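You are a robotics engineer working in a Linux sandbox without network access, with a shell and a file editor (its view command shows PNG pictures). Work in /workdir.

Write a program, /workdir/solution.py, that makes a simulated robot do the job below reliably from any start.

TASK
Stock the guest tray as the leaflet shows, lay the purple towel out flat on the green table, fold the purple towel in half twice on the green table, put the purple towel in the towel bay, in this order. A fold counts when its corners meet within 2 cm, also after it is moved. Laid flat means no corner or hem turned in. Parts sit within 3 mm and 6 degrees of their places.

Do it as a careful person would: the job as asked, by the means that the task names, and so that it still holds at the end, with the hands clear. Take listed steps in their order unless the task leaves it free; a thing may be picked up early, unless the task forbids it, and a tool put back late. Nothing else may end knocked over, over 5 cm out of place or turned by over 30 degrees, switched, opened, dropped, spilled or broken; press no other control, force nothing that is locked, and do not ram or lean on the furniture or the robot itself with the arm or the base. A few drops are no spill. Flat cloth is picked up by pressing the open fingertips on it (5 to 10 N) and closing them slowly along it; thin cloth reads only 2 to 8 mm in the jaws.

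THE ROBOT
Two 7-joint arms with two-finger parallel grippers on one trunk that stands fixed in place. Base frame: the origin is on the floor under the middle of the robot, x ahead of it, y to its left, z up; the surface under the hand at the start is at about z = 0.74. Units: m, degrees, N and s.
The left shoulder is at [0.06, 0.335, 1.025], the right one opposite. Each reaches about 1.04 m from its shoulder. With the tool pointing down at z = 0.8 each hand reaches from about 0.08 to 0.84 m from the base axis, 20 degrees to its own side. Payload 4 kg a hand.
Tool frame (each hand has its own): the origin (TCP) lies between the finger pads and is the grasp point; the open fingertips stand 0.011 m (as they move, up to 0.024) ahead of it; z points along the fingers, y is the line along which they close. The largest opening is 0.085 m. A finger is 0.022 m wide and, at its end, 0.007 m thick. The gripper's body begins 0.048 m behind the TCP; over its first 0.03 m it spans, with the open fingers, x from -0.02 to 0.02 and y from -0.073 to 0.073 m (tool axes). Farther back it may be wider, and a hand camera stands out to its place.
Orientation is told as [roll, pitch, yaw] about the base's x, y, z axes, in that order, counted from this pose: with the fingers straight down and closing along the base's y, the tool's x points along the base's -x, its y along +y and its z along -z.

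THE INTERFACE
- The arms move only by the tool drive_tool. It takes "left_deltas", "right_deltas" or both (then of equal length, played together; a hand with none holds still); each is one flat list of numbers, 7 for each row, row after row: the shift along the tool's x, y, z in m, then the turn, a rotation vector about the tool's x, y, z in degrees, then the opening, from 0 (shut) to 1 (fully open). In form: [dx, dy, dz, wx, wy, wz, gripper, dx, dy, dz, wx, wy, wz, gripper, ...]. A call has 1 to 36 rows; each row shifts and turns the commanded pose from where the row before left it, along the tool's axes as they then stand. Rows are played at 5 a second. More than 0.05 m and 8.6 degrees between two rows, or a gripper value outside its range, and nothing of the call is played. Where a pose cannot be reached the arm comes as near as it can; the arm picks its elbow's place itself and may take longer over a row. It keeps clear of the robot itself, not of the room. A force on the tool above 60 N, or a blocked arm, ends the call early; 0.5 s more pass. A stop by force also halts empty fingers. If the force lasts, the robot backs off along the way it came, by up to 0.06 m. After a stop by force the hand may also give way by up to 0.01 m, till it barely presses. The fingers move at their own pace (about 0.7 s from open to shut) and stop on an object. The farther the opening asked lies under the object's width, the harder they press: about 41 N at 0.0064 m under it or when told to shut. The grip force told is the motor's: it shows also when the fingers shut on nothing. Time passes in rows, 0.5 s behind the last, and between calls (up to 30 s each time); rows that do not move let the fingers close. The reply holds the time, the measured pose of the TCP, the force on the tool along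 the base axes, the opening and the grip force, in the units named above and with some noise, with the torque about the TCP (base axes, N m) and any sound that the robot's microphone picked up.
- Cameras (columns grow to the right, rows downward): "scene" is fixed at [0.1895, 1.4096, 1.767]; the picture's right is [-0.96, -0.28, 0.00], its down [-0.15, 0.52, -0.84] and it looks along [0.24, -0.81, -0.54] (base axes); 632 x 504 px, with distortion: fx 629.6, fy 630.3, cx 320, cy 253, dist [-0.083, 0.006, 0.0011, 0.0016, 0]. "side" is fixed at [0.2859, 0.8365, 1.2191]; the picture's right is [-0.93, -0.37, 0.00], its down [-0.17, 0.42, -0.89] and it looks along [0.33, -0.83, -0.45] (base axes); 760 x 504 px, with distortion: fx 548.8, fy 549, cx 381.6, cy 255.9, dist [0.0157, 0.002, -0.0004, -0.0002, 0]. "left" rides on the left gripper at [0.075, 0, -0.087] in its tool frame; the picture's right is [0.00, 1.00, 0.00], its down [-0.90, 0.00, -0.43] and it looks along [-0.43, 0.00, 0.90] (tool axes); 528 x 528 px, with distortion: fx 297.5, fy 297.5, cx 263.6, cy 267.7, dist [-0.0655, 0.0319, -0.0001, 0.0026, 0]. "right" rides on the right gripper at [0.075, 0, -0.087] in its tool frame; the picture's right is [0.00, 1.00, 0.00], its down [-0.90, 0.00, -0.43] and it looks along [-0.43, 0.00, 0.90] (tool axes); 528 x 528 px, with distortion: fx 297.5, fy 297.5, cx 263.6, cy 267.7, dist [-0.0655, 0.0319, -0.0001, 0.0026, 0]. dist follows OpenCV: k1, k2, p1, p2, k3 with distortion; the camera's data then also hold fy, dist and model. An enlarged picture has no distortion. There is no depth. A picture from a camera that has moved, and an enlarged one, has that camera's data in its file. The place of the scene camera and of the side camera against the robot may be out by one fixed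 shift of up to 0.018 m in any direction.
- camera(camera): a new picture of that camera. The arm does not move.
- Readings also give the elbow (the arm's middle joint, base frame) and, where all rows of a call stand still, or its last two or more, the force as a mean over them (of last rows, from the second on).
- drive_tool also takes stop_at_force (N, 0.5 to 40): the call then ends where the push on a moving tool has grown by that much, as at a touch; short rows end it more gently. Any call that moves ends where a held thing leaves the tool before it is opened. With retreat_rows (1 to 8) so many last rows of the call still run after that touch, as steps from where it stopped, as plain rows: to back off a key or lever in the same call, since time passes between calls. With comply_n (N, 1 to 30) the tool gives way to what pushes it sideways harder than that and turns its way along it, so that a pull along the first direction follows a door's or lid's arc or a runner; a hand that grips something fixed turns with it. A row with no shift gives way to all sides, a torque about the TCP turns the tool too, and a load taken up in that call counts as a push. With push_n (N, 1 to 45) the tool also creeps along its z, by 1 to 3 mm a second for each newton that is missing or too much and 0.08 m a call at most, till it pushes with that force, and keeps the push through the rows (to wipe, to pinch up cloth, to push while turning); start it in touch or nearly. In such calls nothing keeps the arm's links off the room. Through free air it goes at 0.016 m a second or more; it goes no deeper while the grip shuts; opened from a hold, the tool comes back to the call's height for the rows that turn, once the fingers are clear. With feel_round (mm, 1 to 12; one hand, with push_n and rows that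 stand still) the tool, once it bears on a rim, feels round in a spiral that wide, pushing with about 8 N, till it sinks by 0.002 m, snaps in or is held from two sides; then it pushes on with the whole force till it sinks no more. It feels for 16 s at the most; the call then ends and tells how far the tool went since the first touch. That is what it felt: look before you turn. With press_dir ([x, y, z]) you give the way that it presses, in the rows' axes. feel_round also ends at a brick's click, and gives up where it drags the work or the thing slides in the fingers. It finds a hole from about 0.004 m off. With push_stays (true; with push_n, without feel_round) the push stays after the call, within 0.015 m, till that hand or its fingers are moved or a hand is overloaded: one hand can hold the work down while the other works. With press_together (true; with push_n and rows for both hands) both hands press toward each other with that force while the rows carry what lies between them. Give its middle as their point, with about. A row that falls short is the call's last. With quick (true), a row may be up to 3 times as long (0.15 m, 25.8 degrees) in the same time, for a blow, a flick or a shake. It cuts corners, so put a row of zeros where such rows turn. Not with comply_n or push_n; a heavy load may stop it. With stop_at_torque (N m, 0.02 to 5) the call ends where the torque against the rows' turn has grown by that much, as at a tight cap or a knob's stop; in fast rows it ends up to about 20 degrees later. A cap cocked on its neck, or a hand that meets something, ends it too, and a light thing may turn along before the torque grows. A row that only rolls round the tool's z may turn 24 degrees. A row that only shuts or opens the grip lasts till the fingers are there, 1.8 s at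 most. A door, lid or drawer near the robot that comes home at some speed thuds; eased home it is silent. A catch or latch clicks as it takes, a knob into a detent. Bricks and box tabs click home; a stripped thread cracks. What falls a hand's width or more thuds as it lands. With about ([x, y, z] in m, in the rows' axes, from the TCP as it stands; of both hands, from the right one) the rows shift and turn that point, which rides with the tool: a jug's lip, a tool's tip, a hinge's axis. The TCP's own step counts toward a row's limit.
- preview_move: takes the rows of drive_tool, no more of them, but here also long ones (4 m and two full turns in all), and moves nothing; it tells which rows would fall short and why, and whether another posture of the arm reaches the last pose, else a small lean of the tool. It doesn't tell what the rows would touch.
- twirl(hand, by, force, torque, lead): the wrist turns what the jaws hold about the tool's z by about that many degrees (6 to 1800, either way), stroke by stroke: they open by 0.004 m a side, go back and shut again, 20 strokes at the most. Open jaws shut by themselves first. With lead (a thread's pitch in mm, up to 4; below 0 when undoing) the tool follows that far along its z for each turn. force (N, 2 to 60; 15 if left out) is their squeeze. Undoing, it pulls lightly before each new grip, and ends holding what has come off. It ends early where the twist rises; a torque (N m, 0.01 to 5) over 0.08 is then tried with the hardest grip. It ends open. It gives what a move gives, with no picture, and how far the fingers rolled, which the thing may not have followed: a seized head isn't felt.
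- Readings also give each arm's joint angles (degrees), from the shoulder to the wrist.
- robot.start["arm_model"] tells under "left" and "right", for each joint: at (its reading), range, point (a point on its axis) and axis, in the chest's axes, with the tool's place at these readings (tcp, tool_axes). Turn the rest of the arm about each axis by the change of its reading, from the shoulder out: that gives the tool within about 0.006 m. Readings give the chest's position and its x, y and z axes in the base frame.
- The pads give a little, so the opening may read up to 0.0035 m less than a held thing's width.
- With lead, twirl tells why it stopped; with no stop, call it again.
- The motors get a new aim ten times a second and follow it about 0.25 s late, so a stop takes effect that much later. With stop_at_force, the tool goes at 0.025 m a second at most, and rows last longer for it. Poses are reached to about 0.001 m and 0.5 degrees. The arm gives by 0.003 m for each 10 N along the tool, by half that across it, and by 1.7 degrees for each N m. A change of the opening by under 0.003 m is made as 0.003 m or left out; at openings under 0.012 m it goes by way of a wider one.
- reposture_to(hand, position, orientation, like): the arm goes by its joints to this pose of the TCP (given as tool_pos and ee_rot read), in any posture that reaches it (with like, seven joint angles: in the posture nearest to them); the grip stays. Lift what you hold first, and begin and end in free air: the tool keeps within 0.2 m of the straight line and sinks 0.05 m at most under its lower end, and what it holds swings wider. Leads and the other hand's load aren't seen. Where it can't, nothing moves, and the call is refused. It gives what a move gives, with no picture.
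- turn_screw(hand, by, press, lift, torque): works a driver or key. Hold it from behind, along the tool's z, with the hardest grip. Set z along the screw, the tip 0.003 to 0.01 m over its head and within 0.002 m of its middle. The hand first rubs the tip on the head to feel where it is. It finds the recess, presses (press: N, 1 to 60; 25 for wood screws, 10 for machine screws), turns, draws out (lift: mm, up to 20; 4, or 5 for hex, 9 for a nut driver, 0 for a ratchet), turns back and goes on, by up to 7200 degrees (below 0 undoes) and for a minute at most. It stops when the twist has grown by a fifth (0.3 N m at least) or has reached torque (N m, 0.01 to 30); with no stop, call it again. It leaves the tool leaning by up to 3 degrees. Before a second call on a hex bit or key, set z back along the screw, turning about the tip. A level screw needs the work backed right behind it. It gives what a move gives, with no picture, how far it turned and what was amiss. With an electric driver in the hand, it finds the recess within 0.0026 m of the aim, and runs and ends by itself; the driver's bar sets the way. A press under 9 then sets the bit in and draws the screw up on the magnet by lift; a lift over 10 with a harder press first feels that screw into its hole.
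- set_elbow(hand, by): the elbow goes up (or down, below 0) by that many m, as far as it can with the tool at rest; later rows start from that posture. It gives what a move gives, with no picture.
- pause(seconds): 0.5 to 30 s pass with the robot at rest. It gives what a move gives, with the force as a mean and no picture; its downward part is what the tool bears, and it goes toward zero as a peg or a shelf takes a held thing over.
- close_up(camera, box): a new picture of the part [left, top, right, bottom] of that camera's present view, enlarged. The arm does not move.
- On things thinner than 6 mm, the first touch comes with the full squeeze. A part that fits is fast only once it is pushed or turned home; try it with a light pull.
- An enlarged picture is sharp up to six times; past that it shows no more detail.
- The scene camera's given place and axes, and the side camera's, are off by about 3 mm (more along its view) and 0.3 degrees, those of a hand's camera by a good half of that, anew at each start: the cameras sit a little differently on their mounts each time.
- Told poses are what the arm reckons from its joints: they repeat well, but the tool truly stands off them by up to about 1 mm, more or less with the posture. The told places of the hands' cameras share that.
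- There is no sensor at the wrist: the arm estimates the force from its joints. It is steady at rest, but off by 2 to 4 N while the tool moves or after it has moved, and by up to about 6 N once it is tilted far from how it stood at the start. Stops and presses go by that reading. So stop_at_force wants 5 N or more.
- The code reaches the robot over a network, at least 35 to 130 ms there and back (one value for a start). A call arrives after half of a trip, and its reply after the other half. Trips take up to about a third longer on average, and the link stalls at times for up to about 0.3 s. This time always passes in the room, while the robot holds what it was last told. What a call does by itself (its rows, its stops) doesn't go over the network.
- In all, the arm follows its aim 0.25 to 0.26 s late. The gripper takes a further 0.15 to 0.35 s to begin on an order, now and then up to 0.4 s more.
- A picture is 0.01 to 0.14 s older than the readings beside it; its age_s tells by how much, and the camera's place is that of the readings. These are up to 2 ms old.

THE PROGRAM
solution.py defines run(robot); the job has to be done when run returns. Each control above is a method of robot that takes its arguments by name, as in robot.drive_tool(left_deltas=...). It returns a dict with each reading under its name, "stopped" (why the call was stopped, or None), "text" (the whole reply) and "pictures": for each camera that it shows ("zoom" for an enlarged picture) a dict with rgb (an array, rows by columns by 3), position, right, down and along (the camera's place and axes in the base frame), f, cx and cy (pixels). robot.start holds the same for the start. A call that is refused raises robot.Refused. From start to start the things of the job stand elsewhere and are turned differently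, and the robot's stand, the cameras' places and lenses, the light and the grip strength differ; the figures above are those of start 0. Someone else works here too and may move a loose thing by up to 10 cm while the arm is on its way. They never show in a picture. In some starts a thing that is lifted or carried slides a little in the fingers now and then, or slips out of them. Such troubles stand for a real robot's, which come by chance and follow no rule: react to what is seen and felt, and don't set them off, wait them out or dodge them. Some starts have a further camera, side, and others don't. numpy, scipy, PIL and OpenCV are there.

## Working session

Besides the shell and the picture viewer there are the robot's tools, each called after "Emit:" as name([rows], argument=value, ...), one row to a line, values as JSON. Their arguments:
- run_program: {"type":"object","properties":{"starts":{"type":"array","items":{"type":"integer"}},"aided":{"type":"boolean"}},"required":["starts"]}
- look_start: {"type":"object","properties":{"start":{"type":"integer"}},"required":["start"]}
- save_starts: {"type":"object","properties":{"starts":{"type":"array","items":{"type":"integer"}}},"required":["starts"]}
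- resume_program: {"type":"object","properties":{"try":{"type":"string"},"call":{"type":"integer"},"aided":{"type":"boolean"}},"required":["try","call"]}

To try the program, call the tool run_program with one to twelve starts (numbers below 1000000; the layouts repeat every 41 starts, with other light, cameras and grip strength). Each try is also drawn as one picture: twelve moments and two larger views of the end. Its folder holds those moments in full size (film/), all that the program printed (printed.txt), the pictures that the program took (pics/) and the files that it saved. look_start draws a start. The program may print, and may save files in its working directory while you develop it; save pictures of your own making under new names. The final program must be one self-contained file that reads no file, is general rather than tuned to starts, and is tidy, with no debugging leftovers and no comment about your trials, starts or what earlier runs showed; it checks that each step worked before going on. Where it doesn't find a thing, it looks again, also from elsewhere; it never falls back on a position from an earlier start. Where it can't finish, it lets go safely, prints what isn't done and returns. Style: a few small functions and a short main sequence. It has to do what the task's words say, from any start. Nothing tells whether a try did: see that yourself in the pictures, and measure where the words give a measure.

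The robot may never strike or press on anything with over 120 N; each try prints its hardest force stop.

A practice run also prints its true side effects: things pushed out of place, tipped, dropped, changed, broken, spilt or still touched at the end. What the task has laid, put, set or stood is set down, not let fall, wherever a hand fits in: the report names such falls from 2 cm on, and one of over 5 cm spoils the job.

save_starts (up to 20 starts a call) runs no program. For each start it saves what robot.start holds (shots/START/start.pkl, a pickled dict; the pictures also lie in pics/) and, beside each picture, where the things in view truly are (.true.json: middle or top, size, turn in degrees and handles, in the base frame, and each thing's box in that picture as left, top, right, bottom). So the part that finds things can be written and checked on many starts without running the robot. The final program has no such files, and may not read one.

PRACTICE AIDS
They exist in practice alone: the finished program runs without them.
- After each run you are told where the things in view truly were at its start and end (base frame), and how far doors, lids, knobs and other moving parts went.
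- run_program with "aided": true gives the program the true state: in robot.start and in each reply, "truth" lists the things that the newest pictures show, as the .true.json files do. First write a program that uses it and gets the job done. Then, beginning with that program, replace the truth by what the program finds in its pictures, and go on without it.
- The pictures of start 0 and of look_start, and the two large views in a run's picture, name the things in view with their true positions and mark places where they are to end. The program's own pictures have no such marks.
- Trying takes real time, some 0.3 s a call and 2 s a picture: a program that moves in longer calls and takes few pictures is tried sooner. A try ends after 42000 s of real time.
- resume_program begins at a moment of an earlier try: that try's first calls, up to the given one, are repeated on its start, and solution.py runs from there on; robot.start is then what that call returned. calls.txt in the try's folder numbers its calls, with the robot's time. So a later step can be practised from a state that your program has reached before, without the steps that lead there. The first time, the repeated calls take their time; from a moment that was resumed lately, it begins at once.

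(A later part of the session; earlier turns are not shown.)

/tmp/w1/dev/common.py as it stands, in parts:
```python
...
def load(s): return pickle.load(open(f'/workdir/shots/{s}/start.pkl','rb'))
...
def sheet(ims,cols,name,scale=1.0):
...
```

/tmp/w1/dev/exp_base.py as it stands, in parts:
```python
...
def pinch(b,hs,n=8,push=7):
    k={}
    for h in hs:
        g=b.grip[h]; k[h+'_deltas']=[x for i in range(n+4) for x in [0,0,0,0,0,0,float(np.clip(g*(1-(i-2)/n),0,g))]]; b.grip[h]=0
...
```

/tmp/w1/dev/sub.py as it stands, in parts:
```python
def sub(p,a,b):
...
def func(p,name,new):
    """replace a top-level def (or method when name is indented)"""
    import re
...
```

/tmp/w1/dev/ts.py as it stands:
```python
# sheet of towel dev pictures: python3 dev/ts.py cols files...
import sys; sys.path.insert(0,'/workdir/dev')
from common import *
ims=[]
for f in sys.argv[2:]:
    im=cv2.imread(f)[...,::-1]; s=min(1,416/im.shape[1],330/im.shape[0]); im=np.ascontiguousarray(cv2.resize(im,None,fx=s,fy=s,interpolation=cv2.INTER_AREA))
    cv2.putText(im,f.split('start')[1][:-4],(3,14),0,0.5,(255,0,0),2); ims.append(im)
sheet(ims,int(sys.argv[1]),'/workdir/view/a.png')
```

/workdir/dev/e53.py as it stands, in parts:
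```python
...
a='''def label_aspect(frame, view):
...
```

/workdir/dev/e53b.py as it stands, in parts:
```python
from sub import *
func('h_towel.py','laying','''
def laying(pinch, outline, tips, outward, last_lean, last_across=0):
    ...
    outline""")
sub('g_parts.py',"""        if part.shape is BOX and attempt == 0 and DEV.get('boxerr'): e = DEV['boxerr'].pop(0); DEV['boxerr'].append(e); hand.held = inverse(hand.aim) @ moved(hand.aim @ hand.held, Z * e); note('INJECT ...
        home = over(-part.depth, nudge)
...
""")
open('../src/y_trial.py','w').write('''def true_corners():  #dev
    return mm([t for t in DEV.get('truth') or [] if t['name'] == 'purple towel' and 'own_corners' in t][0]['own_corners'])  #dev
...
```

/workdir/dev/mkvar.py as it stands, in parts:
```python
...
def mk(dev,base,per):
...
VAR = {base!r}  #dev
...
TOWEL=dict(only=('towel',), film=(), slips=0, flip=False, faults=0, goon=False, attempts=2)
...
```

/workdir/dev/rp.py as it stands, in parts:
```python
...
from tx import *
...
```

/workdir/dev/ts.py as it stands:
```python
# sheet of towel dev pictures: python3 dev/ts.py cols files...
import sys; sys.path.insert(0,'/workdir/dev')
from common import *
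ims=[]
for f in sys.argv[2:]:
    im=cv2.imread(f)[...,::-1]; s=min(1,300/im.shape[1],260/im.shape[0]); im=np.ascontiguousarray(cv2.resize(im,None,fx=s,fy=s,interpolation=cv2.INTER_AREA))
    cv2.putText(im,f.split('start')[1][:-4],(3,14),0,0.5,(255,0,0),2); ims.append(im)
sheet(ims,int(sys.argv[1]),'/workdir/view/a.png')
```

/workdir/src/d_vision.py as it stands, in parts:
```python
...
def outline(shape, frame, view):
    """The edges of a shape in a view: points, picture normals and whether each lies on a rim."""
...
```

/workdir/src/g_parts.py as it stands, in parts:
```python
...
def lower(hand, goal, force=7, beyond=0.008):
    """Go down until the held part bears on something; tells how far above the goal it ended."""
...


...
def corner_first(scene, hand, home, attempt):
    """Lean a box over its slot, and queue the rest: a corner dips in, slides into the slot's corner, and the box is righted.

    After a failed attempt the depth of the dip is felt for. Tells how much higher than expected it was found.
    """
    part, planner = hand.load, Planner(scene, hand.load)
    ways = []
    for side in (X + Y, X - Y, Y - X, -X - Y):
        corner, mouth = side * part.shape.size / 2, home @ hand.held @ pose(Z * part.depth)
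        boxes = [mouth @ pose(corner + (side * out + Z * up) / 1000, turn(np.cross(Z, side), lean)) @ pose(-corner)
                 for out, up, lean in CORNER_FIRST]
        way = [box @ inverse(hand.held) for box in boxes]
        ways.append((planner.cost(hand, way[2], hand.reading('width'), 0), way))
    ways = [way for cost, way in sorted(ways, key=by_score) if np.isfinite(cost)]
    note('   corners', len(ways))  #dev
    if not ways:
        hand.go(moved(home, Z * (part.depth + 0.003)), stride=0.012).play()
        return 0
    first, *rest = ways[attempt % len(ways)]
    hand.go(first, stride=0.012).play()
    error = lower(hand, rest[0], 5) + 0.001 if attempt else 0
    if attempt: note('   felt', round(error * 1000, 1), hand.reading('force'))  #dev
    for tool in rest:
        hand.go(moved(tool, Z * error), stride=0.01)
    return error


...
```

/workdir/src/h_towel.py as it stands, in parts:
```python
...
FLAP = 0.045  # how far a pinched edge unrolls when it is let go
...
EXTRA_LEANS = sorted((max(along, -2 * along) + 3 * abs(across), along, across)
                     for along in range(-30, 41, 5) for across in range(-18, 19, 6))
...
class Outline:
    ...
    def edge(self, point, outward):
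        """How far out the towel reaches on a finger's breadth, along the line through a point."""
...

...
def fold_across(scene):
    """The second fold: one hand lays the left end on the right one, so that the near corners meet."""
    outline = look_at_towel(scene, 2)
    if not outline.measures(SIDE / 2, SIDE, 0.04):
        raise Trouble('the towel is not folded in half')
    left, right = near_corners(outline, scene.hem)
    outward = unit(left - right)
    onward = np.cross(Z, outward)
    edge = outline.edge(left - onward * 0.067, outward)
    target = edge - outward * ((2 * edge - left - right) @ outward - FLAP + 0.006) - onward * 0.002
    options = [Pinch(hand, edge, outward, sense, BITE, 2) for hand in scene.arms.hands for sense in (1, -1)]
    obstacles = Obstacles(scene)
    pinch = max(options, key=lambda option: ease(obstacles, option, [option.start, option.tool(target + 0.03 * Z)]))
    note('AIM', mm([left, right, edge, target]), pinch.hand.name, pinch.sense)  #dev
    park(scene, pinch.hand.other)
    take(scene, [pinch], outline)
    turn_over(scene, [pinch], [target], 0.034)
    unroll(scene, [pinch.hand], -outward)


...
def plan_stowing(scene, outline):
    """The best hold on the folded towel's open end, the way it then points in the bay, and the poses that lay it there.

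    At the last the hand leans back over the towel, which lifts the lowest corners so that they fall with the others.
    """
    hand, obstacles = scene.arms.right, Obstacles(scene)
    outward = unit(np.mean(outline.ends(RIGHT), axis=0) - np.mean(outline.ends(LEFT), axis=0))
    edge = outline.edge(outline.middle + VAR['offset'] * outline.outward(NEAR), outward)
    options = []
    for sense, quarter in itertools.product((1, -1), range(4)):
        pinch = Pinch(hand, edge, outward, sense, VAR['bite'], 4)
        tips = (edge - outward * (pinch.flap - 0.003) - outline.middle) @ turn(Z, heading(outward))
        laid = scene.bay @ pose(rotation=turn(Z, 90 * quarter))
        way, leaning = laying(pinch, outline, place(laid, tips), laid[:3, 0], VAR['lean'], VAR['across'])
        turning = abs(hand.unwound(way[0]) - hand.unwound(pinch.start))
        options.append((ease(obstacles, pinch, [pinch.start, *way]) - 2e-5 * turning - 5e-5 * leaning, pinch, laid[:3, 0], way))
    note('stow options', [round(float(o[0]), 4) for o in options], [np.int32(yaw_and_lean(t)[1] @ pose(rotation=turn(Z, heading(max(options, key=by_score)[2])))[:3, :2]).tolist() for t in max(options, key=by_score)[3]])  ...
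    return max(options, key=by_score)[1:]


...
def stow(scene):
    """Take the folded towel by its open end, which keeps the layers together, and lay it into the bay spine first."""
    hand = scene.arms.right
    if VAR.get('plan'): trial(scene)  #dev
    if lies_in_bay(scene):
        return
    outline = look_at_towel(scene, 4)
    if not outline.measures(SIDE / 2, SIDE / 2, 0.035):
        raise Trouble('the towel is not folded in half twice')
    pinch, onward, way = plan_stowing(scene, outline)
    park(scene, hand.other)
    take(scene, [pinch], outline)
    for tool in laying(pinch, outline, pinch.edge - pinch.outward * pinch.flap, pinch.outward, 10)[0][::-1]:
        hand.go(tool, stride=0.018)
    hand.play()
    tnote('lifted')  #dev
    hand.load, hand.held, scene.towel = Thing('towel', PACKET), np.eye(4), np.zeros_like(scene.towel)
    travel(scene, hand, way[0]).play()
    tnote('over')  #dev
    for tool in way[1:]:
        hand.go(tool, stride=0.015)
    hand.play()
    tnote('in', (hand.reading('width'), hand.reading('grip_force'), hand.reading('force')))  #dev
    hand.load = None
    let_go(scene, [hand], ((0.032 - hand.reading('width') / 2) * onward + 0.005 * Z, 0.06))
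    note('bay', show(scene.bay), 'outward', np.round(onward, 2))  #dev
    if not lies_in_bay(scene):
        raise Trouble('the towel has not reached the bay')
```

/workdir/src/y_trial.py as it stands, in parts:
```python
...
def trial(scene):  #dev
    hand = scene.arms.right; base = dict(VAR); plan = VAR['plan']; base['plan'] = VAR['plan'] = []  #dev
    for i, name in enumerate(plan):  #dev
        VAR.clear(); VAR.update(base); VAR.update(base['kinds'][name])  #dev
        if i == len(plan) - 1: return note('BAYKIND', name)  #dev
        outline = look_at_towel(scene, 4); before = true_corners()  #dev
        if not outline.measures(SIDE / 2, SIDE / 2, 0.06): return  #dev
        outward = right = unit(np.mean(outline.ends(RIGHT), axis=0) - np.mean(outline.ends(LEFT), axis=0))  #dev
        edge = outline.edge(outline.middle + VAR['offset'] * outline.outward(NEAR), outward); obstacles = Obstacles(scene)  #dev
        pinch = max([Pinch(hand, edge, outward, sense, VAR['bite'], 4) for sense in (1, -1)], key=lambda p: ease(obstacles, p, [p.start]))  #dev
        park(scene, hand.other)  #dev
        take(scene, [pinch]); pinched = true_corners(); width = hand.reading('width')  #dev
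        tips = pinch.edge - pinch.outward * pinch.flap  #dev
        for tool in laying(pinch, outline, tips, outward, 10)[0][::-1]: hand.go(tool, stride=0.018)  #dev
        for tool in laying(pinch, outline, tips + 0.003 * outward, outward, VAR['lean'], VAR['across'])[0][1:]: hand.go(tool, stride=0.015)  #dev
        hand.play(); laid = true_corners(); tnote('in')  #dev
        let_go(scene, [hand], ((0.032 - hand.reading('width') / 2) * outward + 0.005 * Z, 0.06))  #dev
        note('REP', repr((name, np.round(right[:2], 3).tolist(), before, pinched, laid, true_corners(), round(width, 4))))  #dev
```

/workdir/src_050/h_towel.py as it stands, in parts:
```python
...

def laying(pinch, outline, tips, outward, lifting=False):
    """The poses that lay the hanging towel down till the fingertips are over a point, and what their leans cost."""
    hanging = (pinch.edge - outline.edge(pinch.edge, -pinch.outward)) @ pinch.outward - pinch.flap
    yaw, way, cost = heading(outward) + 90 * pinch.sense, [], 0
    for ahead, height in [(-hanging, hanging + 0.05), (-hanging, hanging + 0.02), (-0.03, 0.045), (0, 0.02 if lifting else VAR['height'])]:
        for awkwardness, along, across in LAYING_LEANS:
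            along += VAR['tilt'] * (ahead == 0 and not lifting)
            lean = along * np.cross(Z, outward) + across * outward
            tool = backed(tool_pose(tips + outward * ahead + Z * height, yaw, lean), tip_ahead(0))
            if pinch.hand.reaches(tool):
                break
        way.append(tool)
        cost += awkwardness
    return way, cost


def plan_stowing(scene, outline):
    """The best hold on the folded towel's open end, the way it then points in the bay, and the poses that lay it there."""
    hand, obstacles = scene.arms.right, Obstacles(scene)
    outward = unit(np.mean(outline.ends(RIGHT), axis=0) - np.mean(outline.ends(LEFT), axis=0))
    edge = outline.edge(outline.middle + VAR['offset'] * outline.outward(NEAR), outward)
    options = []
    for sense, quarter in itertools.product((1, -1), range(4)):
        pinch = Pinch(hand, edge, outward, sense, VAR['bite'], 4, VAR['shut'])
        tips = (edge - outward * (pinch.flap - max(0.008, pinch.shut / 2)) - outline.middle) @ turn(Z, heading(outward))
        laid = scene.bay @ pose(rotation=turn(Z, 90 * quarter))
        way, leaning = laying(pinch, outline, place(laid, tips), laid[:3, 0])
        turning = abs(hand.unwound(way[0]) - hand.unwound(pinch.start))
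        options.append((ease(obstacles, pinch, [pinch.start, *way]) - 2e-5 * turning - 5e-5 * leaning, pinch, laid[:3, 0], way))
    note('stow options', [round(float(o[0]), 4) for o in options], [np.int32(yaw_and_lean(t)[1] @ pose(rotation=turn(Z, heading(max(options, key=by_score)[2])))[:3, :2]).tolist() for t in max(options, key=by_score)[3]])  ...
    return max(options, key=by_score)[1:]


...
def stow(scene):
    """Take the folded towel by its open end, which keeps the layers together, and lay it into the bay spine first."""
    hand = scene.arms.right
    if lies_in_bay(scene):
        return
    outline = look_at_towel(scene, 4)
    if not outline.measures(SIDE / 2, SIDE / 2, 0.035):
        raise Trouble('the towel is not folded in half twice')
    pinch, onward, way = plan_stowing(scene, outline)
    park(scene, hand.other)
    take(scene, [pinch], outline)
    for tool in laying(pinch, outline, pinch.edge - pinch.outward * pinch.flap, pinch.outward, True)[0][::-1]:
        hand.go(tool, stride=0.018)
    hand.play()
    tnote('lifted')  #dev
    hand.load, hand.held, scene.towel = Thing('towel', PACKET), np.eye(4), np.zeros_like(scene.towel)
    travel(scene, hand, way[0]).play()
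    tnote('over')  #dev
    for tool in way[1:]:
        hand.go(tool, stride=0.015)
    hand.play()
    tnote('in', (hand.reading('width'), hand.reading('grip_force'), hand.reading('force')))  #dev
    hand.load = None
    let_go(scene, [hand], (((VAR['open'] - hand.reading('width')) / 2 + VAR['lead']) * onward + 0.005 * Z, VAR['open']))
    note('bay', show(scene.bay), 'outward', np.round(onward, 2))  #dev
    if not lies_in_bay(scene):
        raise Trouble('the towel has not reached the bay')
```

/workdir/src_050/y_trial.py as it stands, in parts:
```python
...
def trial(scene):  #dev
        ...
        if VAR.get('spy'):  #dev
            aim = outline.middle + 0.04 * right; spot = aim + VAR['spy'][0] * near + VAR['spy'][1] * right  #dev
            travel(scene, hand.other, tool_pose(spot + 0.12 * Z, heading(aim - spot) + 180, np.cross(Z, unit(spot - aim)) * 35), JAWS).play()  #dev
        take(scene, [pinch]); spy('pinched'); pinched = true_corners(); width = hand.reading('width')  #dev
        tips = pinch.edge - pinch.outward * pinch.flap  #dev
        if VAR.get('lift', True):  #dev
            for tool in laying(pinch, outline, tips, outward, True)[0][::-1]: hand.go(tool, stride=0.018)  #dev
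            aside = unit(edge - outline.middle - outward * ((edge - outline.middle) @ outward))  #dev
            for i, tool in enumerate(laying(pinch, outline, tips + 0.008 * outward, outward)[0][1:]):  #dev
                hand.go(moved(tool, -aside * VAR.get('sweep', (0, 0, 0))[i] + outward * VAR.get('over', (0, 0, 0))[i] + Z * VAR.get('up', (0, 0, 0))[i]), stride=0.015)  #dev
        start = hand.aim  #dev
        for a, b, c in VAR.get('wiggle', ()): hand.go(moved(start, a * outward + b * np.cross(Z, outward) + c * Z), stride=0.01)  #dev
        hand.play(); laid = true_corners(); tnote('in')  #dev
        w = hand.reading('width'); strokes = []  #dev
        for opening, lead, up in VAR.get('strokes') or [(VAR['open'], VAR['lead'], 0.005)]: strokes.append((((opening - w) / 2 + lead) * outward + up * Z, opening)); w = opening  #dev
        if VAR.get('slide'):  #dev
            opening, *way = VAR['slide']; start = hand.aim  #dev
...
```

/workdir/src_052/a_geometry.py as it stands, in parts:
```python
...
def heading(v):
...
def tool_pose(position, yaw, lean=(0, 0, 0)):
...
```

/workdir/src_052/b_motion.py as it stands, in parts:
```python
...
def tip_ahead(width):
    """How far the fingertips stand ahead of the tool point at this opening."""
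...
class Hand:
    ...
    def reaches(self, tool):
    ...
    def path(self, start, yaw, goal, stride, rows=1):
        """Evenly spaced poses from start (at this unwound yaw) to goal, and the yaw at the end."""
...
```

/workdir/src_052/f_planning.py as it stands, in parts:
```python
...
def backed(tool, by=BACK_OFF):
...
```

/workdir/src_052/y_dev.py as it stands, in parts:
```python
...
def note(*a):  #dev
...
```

```bash
cd /workdir; python3 dev/rp.py 053 -v | cut -c1-130; python3 dev/tx.py 053 | cut -c1-170; grep -h "INJECT\|felt\|lowered\|Trouble" runs/053_start{7,30,34,36,4,8}/log.txt | cut -c1-130
```

```text
## a 6 mean   3, -5   4, -6   3,  0 | sd of corners near [1.4 0.6 2.6 1.3] out [2.  3.  4.  1.6] rms 3.1
   053_12.0    0, 18  -4,  6   5,  1 | change   8, -3   9, -4   9,  4 | z [9, 29, 3, 8] w 9 [18>17]
   053_4.1     1,  8   3,  4   8, -7 | change   7,-13   5,-11   4, -5 | z [12, 19, 3, 8] w13 [16>16]
   053_7.0     5, 14   0, 15   1,  5 | change   0, -7   2,-10  -1,  0 | z [13, 20, 3, 8] w14 [15> 8]
   053_7.1     6,  7   2,  5   0,  5 | change   2, -1   3, -2   1,  2 | z [13, 20, 3, 8] w13 [ 8> 9]
   053_7.2     8,  5   5,  2   2,  7 | change  -2,  3   1,  4  -2,  3 | z [12, 19, 3, 7] w14 [ 9>10]
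   053_8.2    16, -4  22,-26  12, -2 | change   4,-10   4,-14   4, -3 | z [10, 18, 3, 6] w11 [34>47]
## b 5 mean   2, -4   2, -6  -2,  3 | sd of corners near [1.9 3.1 2.3 2.6] out [1.7 1.2 1.5 0.2] rms 3.3
   053_30.0    5,  0   1,  2   1, -3 | change   0, -3  -5, -3   0,  4 | z [13, 20, 3, 9] w13 [ 5> 9]
   053_30.1    5, -4  -4, -1   1,  1 | change   2, -2   5, -8   1,  3 | z [14, 20, 3, 9] w12 [ 9>12]
   053_30.2    7, -6   1, -8   2,  4 | change  -2, -4  -1, -6  -6,  4 | z [14, 20, 3, 7] w12 [11>21]
   053_4.2     8, -4   9, -7  11,-12 | change   7, -9   8, -8  -2,  0 | z [11, 20, 3, 8] w10 [16>22]
   053_8.1    14, -2  18,-21  16, -6 | change   2, -3   2, -6  -4,  3 | z [11, 18, 3, 6] w12 [28>34]
## c 5 mean   2, -3   4, -4   1,  2 | sd of corners near [2.  1.4 1.2 1.7] out [1.3 1.3 1.6 1.8] rms 2.4
   053_12.1    9, 15   5,  2  14,  5 | change   1, -5   4, -7   1,  1 | z [11, 26, 3, 7] w12 [17>16]
   053_34.0    5,  2  -2,  0  -3, -5 | change  -1,  0   5, -3   2,  3 | z [14, 21, 3, 8] w12 [10> 6]
   053_34.1    4,  2   3, -3  -1, -2 | change   1, -3   5, -1  -2,  5 | z [12, 20, 3, 8] w11 [ 6>13]
   053_34.2    5, -1   8, -4  -3,  3 | change   7, -2   6, -5   3,  2 | z [13, 18, 3, 9] w12 [13>19]
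   053_4.0     0, 12   2,  9   5, -3 | change   1, -4   2, -5   3, -3 | z [11, 19, 3, 8] w13 [16>16]
## d 5 mean   7, -9   9,-10   5, -3 | sd of corners near [1.9 3.6 2.1 2.6] out [1.8 3.4 4.4 1.6] rms 4.4
   053_12.2   10, 10   9, -5  15,  6 | change   5, -4   2, -2   2,  0 | z [10, 28, 3, 3] w13 [16>18]
   053_36.0    3,  9  -7, 18  -1,  1 | change   8,-13   5,-13   6, -9 | z [12, 19, 3, 8] w11 [19>15]
   053_36.1   11, -4  -2,  5   5, -8 | change  10,-10   9,-10   7, -2 | z [8, 19, 3, 7] w13 [15>25]
   053_36.2   22,-13   7, -5  12, -9 | change   6, -1  12, -3   0,  2 | z [6, 17, 3, 6] w10 [25>30]
   053_8.0     7, 14   5,  0   6,  2 | change   6,-15  14,-20  10, -7 | z [10, 19, 3, 5] w12 [15>28]
053_12  d2 T0 r1  AB,DC   2, 10   3,  1 | aim  -3, 13 | ABD   1, 18  -4,  6   5,  1 zB 27 [17 18] | bay  13,  4  14,-13  14,  6 zB 25 [18 18] {plan=[a, c, d, b]}
053_30  d2 T5 l1  AB,DC   5, 16   0, -2 | aim  -5, 11 | ABD   5,  0   1,  2   1, -3 zB 21 [ 5  5] | bay   8,-27   6,-32  -1,  1 zB 21 [32 33] {plan=[b, b, b, b], boxerr=(
053_34  d2 T0 l1  AB,DC   0, 16  -5, -5 | aim  -3,  5 | ABD   5,  2  -2,  0  -3, -5 zB 21 [10 10] | bay  15, -7  24,-17   2,  2 zB 14 [28 28] {plan=[c, c, c, c], boxerr=(
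053_36  d1 T0 r1  AB,DC   3, 17  -4, -1 | aim  -6, 15 | ABD   3,  9  -7, 18  -1,  1 zB 20 [19 19] | bay  31,-17  27,-19  14,-10 zB 11 [33 35] {plan=[d, d, d, d], boxerr=(
053_4   d1 T1 l1  AB,DC  -6, 13   3, -3 | aim   2, 10 | ABD   0, 12   2,  9   5, -3 zB 19 [16 16] | bay  18,-19  24,-27  14,-14 zB 13 [36 36] {plan=[c, a, b, d], boxerr=(
053_7   d1 T4 r1  AB,DC  -3, 11  -2,  4 | aim  -5, 15 | ABD   5, 14   0, 15   1,  5 zB 20 [14 14] | bay   6,  3   5,  1   1,  7 zB 19 [ 6  7] {plan=[a, a, a, a], boxerr=(
053_8   d1 T5 l1  AB,DC   1,  8   4,  2 | aim  -1, 12 | ABD   8, 14   5,  0   6,  2 zB 22 [14 15] | bay  22,-24  24,-47  17,-10 zB 15 [52 52] {plan=[d, b, a, c]}
[35 69 190] INJECT height 0.0045
[37 74 203] lowered toothbrush box 15.4 [ -3.8   0.5 -15.1] r[-6.3 -6.6  1.3] [0.4, 0.2, 1.0] [-8.8, 55.0, 36.0, 54.2, -51.1, 68.5
[39 76 210] Trouble: Trouble('the toothbrush box has shifted in the fingers')
[58 142 398] Trouble: Trouble('the toothbrush box lies otherwise than it seemed')
[73 168 466] Trouble: Trouble('neither hand can get at the toothbrush box')
[107 256 697] INJECT height 0.0045
[109 262 716] lowered toothbrush box 16.5 [ -3.7  -1.1 -16.1] r[-0.   0.1  0. ] [1.7, -0.1, -1.4] [-1.7, 60.3, 48.3, 43.4, -50.3, 
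[111 264 721] INJECT height 0.0045
[113 268 734]    felt -5.5 [-0.8, 0.4, 2.8]
[114 274 755] lowered toothbrush box 0.8 [-0.5 -0.8 -0.7] r[0.2 0.2 0.2] [-0.9, 0.2, 0.7] [-0.9, 60.0, 46.3, 48.8, -50.6, 70.8, -1
[138 333 891] Trouble: Trouble('stopped in row 31 (right hand): the held thing left the tool; the commanded pose is now the measur
[186 452 1170] INJECT height -0.004
[188 459 1194] lowered toothbrush box 3.7 [-1.   0.5 -3.6] r[ 0.1 -0.1 -0.1] [-0.3, 0.1, 0.1] [-15.5, 62.5, 21.2, 33.7, -27.6, 73.
[34 69 190] INJECT height -0.004
[36 75 211] lowered toothbrush box 4.5 [ 0.2  0.4 -4.7] r[-0.1  0.2 -0. ] [-1.0, 0.1, 1.1] [-1.5, 57.4, 34.9, 48.8, -43.0, 74.1, -
[65 133 379] INJECT height 0.0045
[67 137 394] lowered toothbrush box 19.6 [  9.5  -1.3 -17.4] r[ 6.2 -7.   3.2] [-2.1, -0.7, 1.5] [-3.6, 53.9, 14.6, 50.1, -2.3, 57
[69 140 402] INJECT height 0.0045
[71 143 413]    felt 2.3 [-2.8, -1.9, 2.5]
[72 146 425] lowered toothbrush box 17.5 [  7.2  -1.2 -16.2] r[-2.8  2.9 -1.3] [-2.9, -2.3, 2.7] [9.1, 57.6, 23.9, 47.7, 6.9, 60.5
[74 148 432] INJECT height 0.0045
[76 151 443]    felt 1.8 [-2.6, -1.4, 0.3]
[77 154 455] lowered toothbrush box 17.9 [  7.3   1.  -16.5] r[2.7 3.  1.4] [-2.3, -0.1, 1.8] [8.4, 51.4, 23.0, 61.5, 5.9, 47.7, -
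[79 156 463] INJECT height 0.0045
[81 159 476]    felt 2.1 [-1.2, -1.6, 2.4]
[82 162 487] lowered toothbrush box 17.7 [  6.8   0.6 -16.8] r[3.5 3.6 2. ] [-0.9, -0.7, 1.1] [9.0, 50.3, 23.3, 64.3, 6.4, 45.1, -
[84 164 496] INJECT height 0.0045
[86 168 507]    felt -7.2 [-2.1, -2.8, 2.4]
[87 170 517] lowered toothbrush box 21.5 [ 13.1   0.5 -17.3] r[-6.   7.  -3.8] [-2.3, -2.0, 2.0] [19.7, 60.1, 33.2, 55.7, 15.7, 52
[87 170 517] Trouble: Trouble('the toothbrush box would not go into its seat')
[121 236 693] INJECT height 0.0045
[123 240 707] lowered toothbrush box 19.2 [ 11.4  -0.  -15.9] r[ 5.2 -5.4  3.1] [-0.8, 0.1, 0.5] [0.9, 52.8, 19.2, 54.9, -1.2, 52.
[125 242 714] INJECT height 0.0045
[127 247 727]    felt -3.2 [-1.5, -2.8, 2.7]
[128 252 746] lowered toothbrush box -0.8 [-0.5  0.4  0.6] r[-0.  -0.  -0.1] [-2.1, -0.5, 2.2] [8.4, 56.6, 24.6, 54.8, 4.3, 52.1, 
[210 424 1706] Trouble: Trouble('the towel is not folded in half twice')
[227 447 1760] Trouble: Trouble('the towel is not folded in half twice')
[244 470 1815] Trouble: Trouble('the towel is not folded in half twice')
[273 522 2062] Trouble: Trouble('the towel lies over the wall of the bay')
[35 73 201] INJECT height 0
[37 80 226] lowered toothbrush box -0.1 [-0.   0.2  0.1] r[ 0.  -0.1 -0.1] [1.3, 1.8, 2.3] [-7.6, 53.8, -23.0, 54.9, 28.1, 61.7, 1
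[63 128 358] INJECT height 0.006
[65 133 378] lowered toothbrush box 15.3 [  3.7  -0.4 -14.9] r[-1.4  1.7 -0.3] [-2.1, -0.1, 2.2] [4.4, 61.1, 13.5, 32.3, -4.8, 72.
[67 134 385] INJECT height 0.006
[69 139 398]    felt -6.4 [-0.5, 0.7, 1.9]
[70 145 421] lowered toothbrush box -1.7 [-0.6  0.2  1.6] r[-0.   0.2 -0.2] [0.4, 2.9, 2.5] [2.8, 63.0, 12.5, 31.5, -6.1, 71.3, -1
[35 82 200] INJECT height 0
[37 88 224] lowered toothbrush box 0.4 [ 0.5 -0.  -0.6] r[-0.1  0.1  0. ] [1.6, -1.3, 1.6] [-11.8, 62.5, -12.8, 33.3, 22.7, 75.1, 
[64 138 363] INJECT height 0.003
[66 142 377] lowered toothbrush box 20.7 [ 11.    0.1 -18.1] r[ 6.5 -7.7  4.1] [0.5, -1.2, 1.1] [-11.0, 59.7, 13.1, 38.0, -4.3, 60
[68 144 387] INJECT height 0.003
[70 148 403]    felt -3.2 [0.9, -1.7, 2.1]
[71 154 427] lowered toothbrush box 0.1 [ 0.8 -1.1  0.3] r[0.2 0.5 0.3] [1.7, 0.9, 0.2] [-0.4, 59.9, 20.8, 46.5, 3.2, 52.5, -46.0]
[35 70 199] INJECT height 0.003
[37 73 209] lowered toothbrush box 21.2 [ -5.7   1.1 -20.9] r[-9.7 -9.5  2.6] [-0.3, 2.0, -1.4] [-4.7, 51.6, 34.9, 62.9, -55.9, 70
[39 76 218] INJECT height 0.003
[41 80 229]    felt -4.0 [1.5, 0.7, 1.3]
[42 85 251] lowered toothbrush box 0.6 [-2.4 -0.5  0. ] r[ 0.5 -0.6 -0.3] [-0.7, 1.3, 7.2] [6.8, 54.4, 41.0, 59.1, -46.0, 67.0, -1
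[70 145 415] INJECT height 0
[72 152 442] lowered toothbrush box -0.0 [ 0.9 -0.1 -0.2] r[ 0.   0.3 -0.1] [-0.4, 0.1, 1.0] [-5.8, 57.8, 25.3, 44.6, -31.8, 71.0,
[148 302 1291] Trouble: Trouble('the towel is not folded in half twice')
[36 77 210] lowered toothbrush box -0.0 [ 0.4  0.2 -0.1] r[0.1 0.  0.2] [2.2, -0.9, 2.2] [6.9, 53.7, 41.0, 60.5, -46.4, 67.8, -120
[60 128 335] Trouble: Trouble('stopped in row 25 (right hand): the held thing left the tool; the commanded pose is now the measure
[107 231 639] lowered toothbrush box 0.0 [ 1.8 -0.3  0.5] r[-0.   0.2  0.1] [1.5, -1.0, 2.6] [5.0, 62.5, 33.7, 36.3, -17.3, 76.7, 
[195 411 1653] Trouble: Trouble('the towel lies over the wall of the bay')
[209 429 1693] Trouble: Trouble('the towel lies over the wall of the bay')
[223 447 1731] Trouble: Trouble('the towel lies over the wall of the bay')
[237 464 1778] Trouble: Trouble('the towel lies over the wall of the bay')
```

```bash
cd /workdir; python3 - <<'EOF'
import glob,re,os
fs=[]
for s in (7,30,34,36,4,8,12):
    d=f'runs/053_start{s}'; n=[int(x) for x in re.findall(r'\[(\d+) [^\]]*\] REP',open(d+'/log.txt').read())]
    looks=sorted(glob.glob(d+'/t*_look.jpg')); num=lambda f:int(os.path.basename(f)[1:4])
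    r=[[f for f in looks if num(f)<n[0]][-1]]+[[f for f in looks if num(f)>k][0] for k in n]
    r=(r+r[-1:]*3)[:4]+sorted(glob.glob(d+'/t*_stowed.jpg'))[:1]; fs+=r
os.system('python3 dev/ts.py 5 '+' '.join(fs))
EOF
```

```text
(no output)
```

View /workdir/view/a.png

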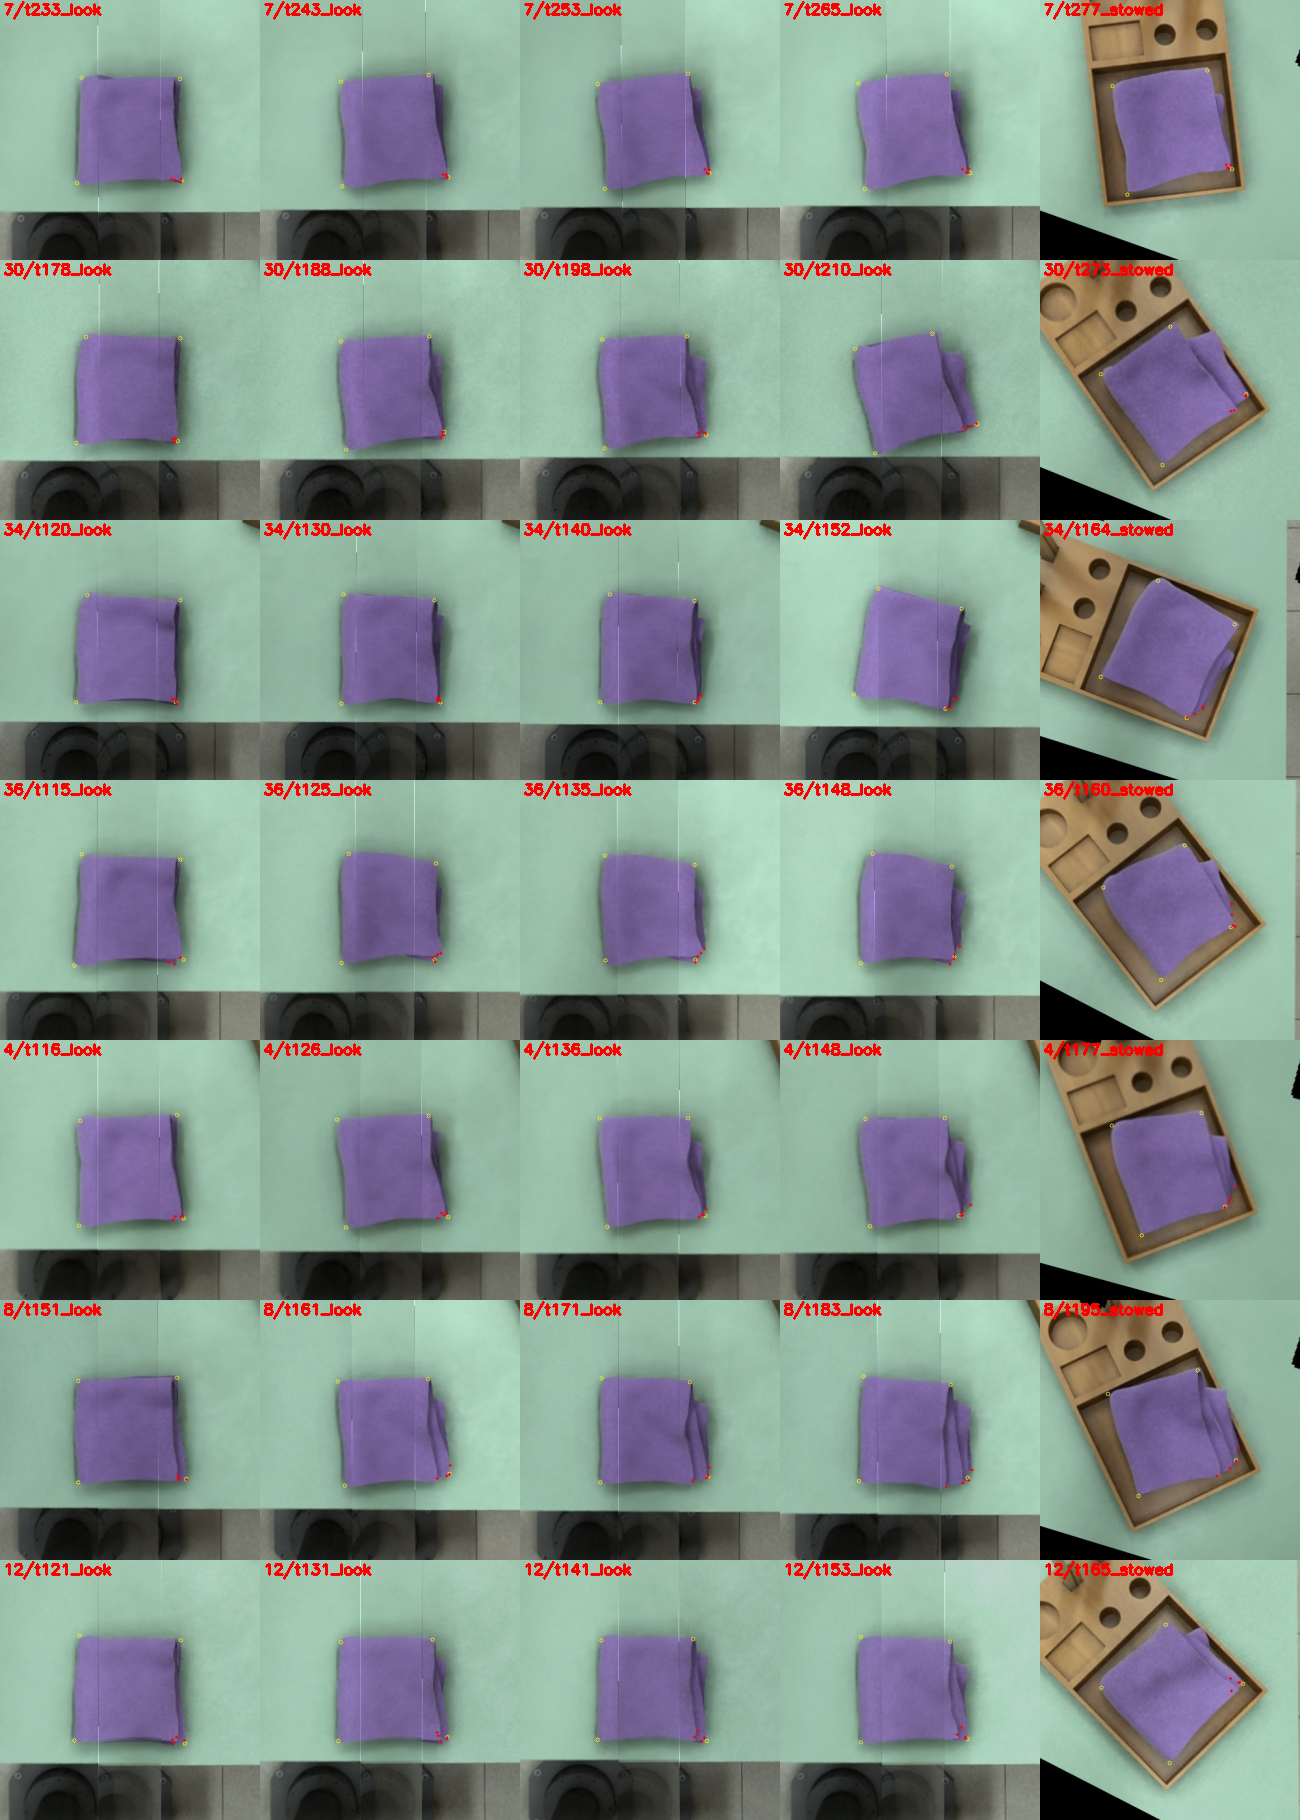

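```bash
cd /workdir; cat > dev/zc.py <<'EOF'
# far open corner of the packet, from the right camera only, rectified at z=+15mm, 10 mm grid
import sys,pickle; sys.path.insert(0,'/workdir/dev')
from common import *
ims=[]
for f in sys.argv[1:]:
    w=pickle.load(open(f,'rb')); rgb,pos,M,_=w['views'][-1]; c=w['towel']
    g=c+np.arange(0.12,-0.12,-0.0006)[:,None,None]*[1,0,0]+np.arange(0.0,-0.12,-0.0006)[:,None]*[0,1,0]+[0,0,0.015]
    p=(g-pos)@M.T; im=cv2.remap(rgb,np.float32(p[...,:2]/p[...,2:]),None,cv2.INTER_CUBIC); im=np.uint8(np.clip((im-20.)*2,0,255))
    for k in range(0,400,33): im[k,-12:]=255
    cv2.putText(im,f.split('start')[1][:-4],(3,14),0,0.5,(255,0,0),2); ims.append(im)
sheet(ims,7,'/workdir/view/a.png')
EOF
R=runs/053_start; python3 dev/zc.py ${R}7/w233.pkl ${R}12/w121.pkl ${R}30/w178.pkl ${R}34/w120.pkl ${R}4/w116.pkl ${R}36/w115.pkl ${R}8/w151.pkl ${R}7/w243.pkl ${R}12/w131.pkl ${R}30/w188.pkl ${R}34/w130.pkl ${R}4/w126.pkl ${R}36/w125.pkl ${R}8/w161.pkl; python3 dev/ts.py 7 $(for s in 7 12 30 34 4 36 8; do ls ${R}$s/t*_in.jpg | head -1; done) && cp view/a.png view/b.png;  python3 dev/zc.py ${R}7/w233.pkl ${R}12/w121.pkl ${R}30/w178.pkl ${R}34/w120.pkl ${R}4/w116.pkl ${R}36/w115.pkl ${R}8/w151.pkl ${R}7/w243.pkl ${R}12/w131.pkl ${R}30/w188.pkl ${R}34/w130.pkl ${R}4/w126.pkl ${R}36/w125.pkl ${R}8/w161.pkl
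```

```text
(no output)
```

View /workdir/view/a.png

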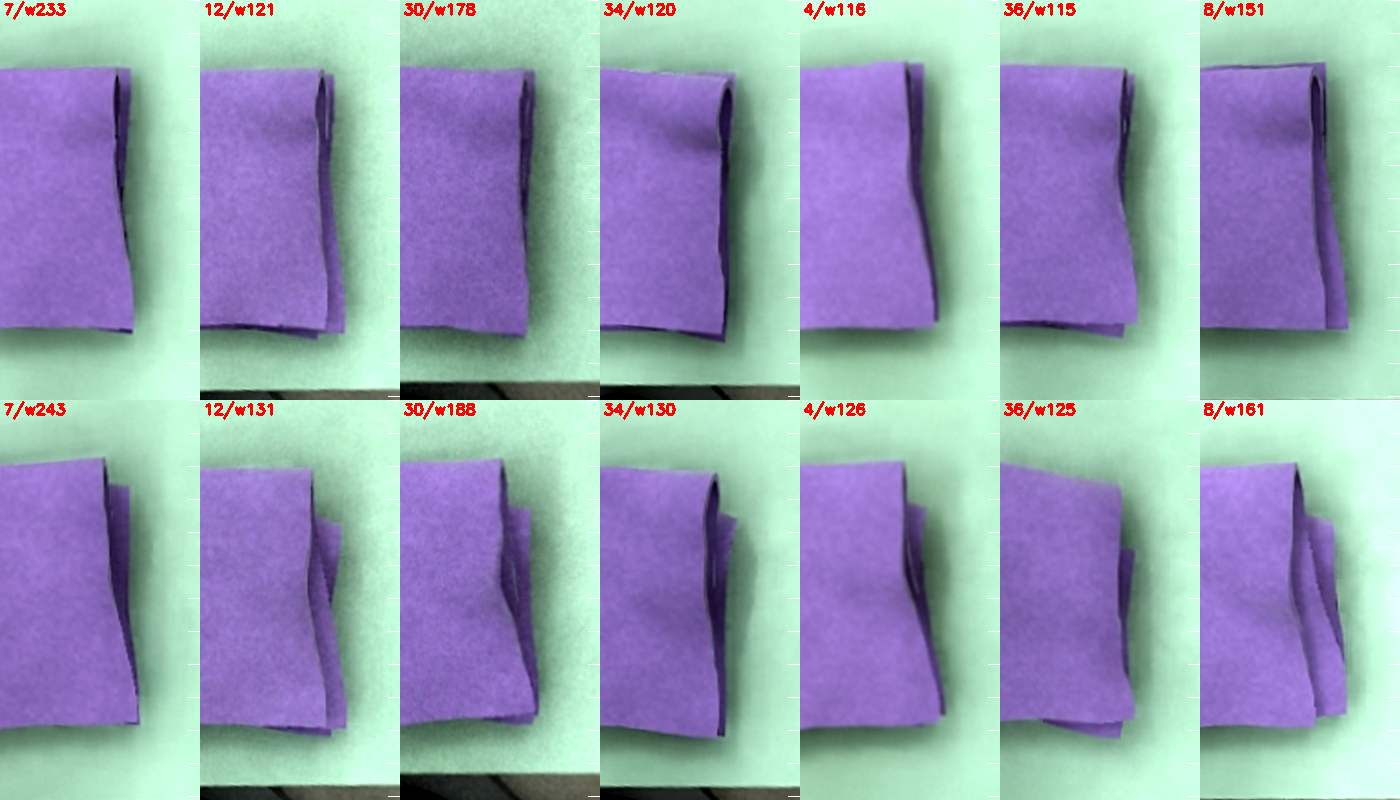

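View /workdir/view/b.png

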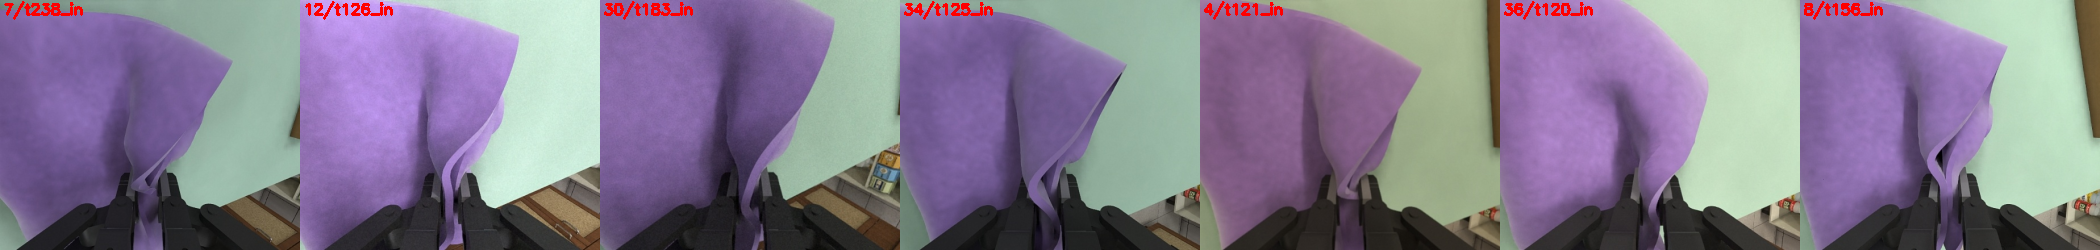

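```bash
cd /workdir/dev; cat > e54.py <<'EOF'
from sub import *
sub('g_parts.py',"    error = lower(hand, rest[0], 5) + 0.001 if attempt else 0\n    if attempt: note(","    error = lower(hand, rest[0], 5) + 0.001\n    note(")
sub('g_parts.py',"    After a failed attempt the depth of the dip is felt for. Tells how much higher than expected it was found.","    The depth of the dip is felt for. Tells how much higher than expected it was found.")
func('h_towel.py','laying','''
def laying(pinch, outline, tips, outward, lifting=False):
    """The poses that lay the hanging towel down till the fingertips are over a point, and what their leans cost."""
    hanging = (pinch.edge - outline.edge(pinch.edge, -pinch.outward)) @ pinch.outward - pinch.flap
    first, last = (0, [(-0.03, 0, 0.045, 10, 0), (0, 0, 0.025, 10, 0)]) if lifting else (VAR['first'], VAR['last'])
    stations = [(-hanging, first, hanging + 0.05, 10, 0), (-hanging, first, hanging + 0.02, 10, 0), *last]
    yaw, way, cost = heading(outward) + 90 * pinch.sense, [], 0
    for ahead, aside, height, outward_lean, side_lean in stations:
        for awkwardness, along, across in EXTRA_LEANS:
            lean = (outward_lean + along) * np.cross(Z, outward) + (side_lean + across) * outward
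            tool = backed(tool_pose(tips + outward * ahead + np.cross(Z, outward) * aside + Z * height, yaw, lean), tip_ahead(0))
            if pinch.hand.reaches(tool):
                break
        way.append(tool)
        cost += (5 if outward_lean < 0 else 1) * awkwardness
    return way, cost
''')
sub('h_towel.py',"laid[:3, 0], VAR['lean'], VAR['across'])","laid[:3, 0])")
sub('h_towel.py',"pinch.outward, 10)[0][::-1]","pinch.outward, True)[0][::-1]")
sub('y_trial.py',"outward, 10)[0][::-1]","outward, True)[0][::-1]")
sub('y_trial.py',"outward, VAR['lean'], VAR['across'])[0][1:]","outward)[0][1:]")
sub('h_towel.py',"- FLAP + 0.006) - onward","- FLAP + 0.008) - onward")
from mkvar import *
kinds=dict(e=dict(first=0.025,last=[(-0.03,0.025,0.045,10,0),(-0.005,0.025,0.025,-25,0),(0,0,0.025,-25,0)]),
 f=dict(first=0.025,last=[(-0.03,0.025,0.045,10,0),(-0.015,0.025,0.03,0,0),(-0.005,0,0.03,0,0),(0,0,0.025,-25,0)]),
 g=dict(first=0.02,last=[(-0.03,0.02,0.045,10,0),(-0.005,0.02,0.018,-25,0),(0,-0.018,0.018,-25,0),(0,0,0.025,-25,0)]),
 h=dict(offset=0.018,first=0.02,last=[(-0.03,0.02,0.045,10,0),(-0.005,0.02,0.025,-25,0),(0,0,0.025,-25,0)]),
 i=dict(first=0.025,last=[(-0.03,0.025,0.045,10,-15),(-0.01,0.025,0.03,-20,-15),(0,0,0.025,-25,-10)]))
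mk(dict(TOWEL,own=('in',),attempts=1),dict(offset=0.025,bite=0.064,kinds=kinds,**kinds['e']),
   {0:dict(plan=list('ee')),5:dict(plan=list('ff')),2:dict(plan=list('gg')),21:dict(plan=list('hh')),14:dict(plan=list('ii')),38:dict(plan=list('ge')),32:dict(plan=list('eh'))})
EOF
python3 e54.py; grep -n "FLAP + 0.008" ../src/h_towel.py
```

```text
2121 solution.py
311:    target = edge - outward * ((2 * edge - left - right) @ outward - FLAP + 0.008) - onward * 0.002
```

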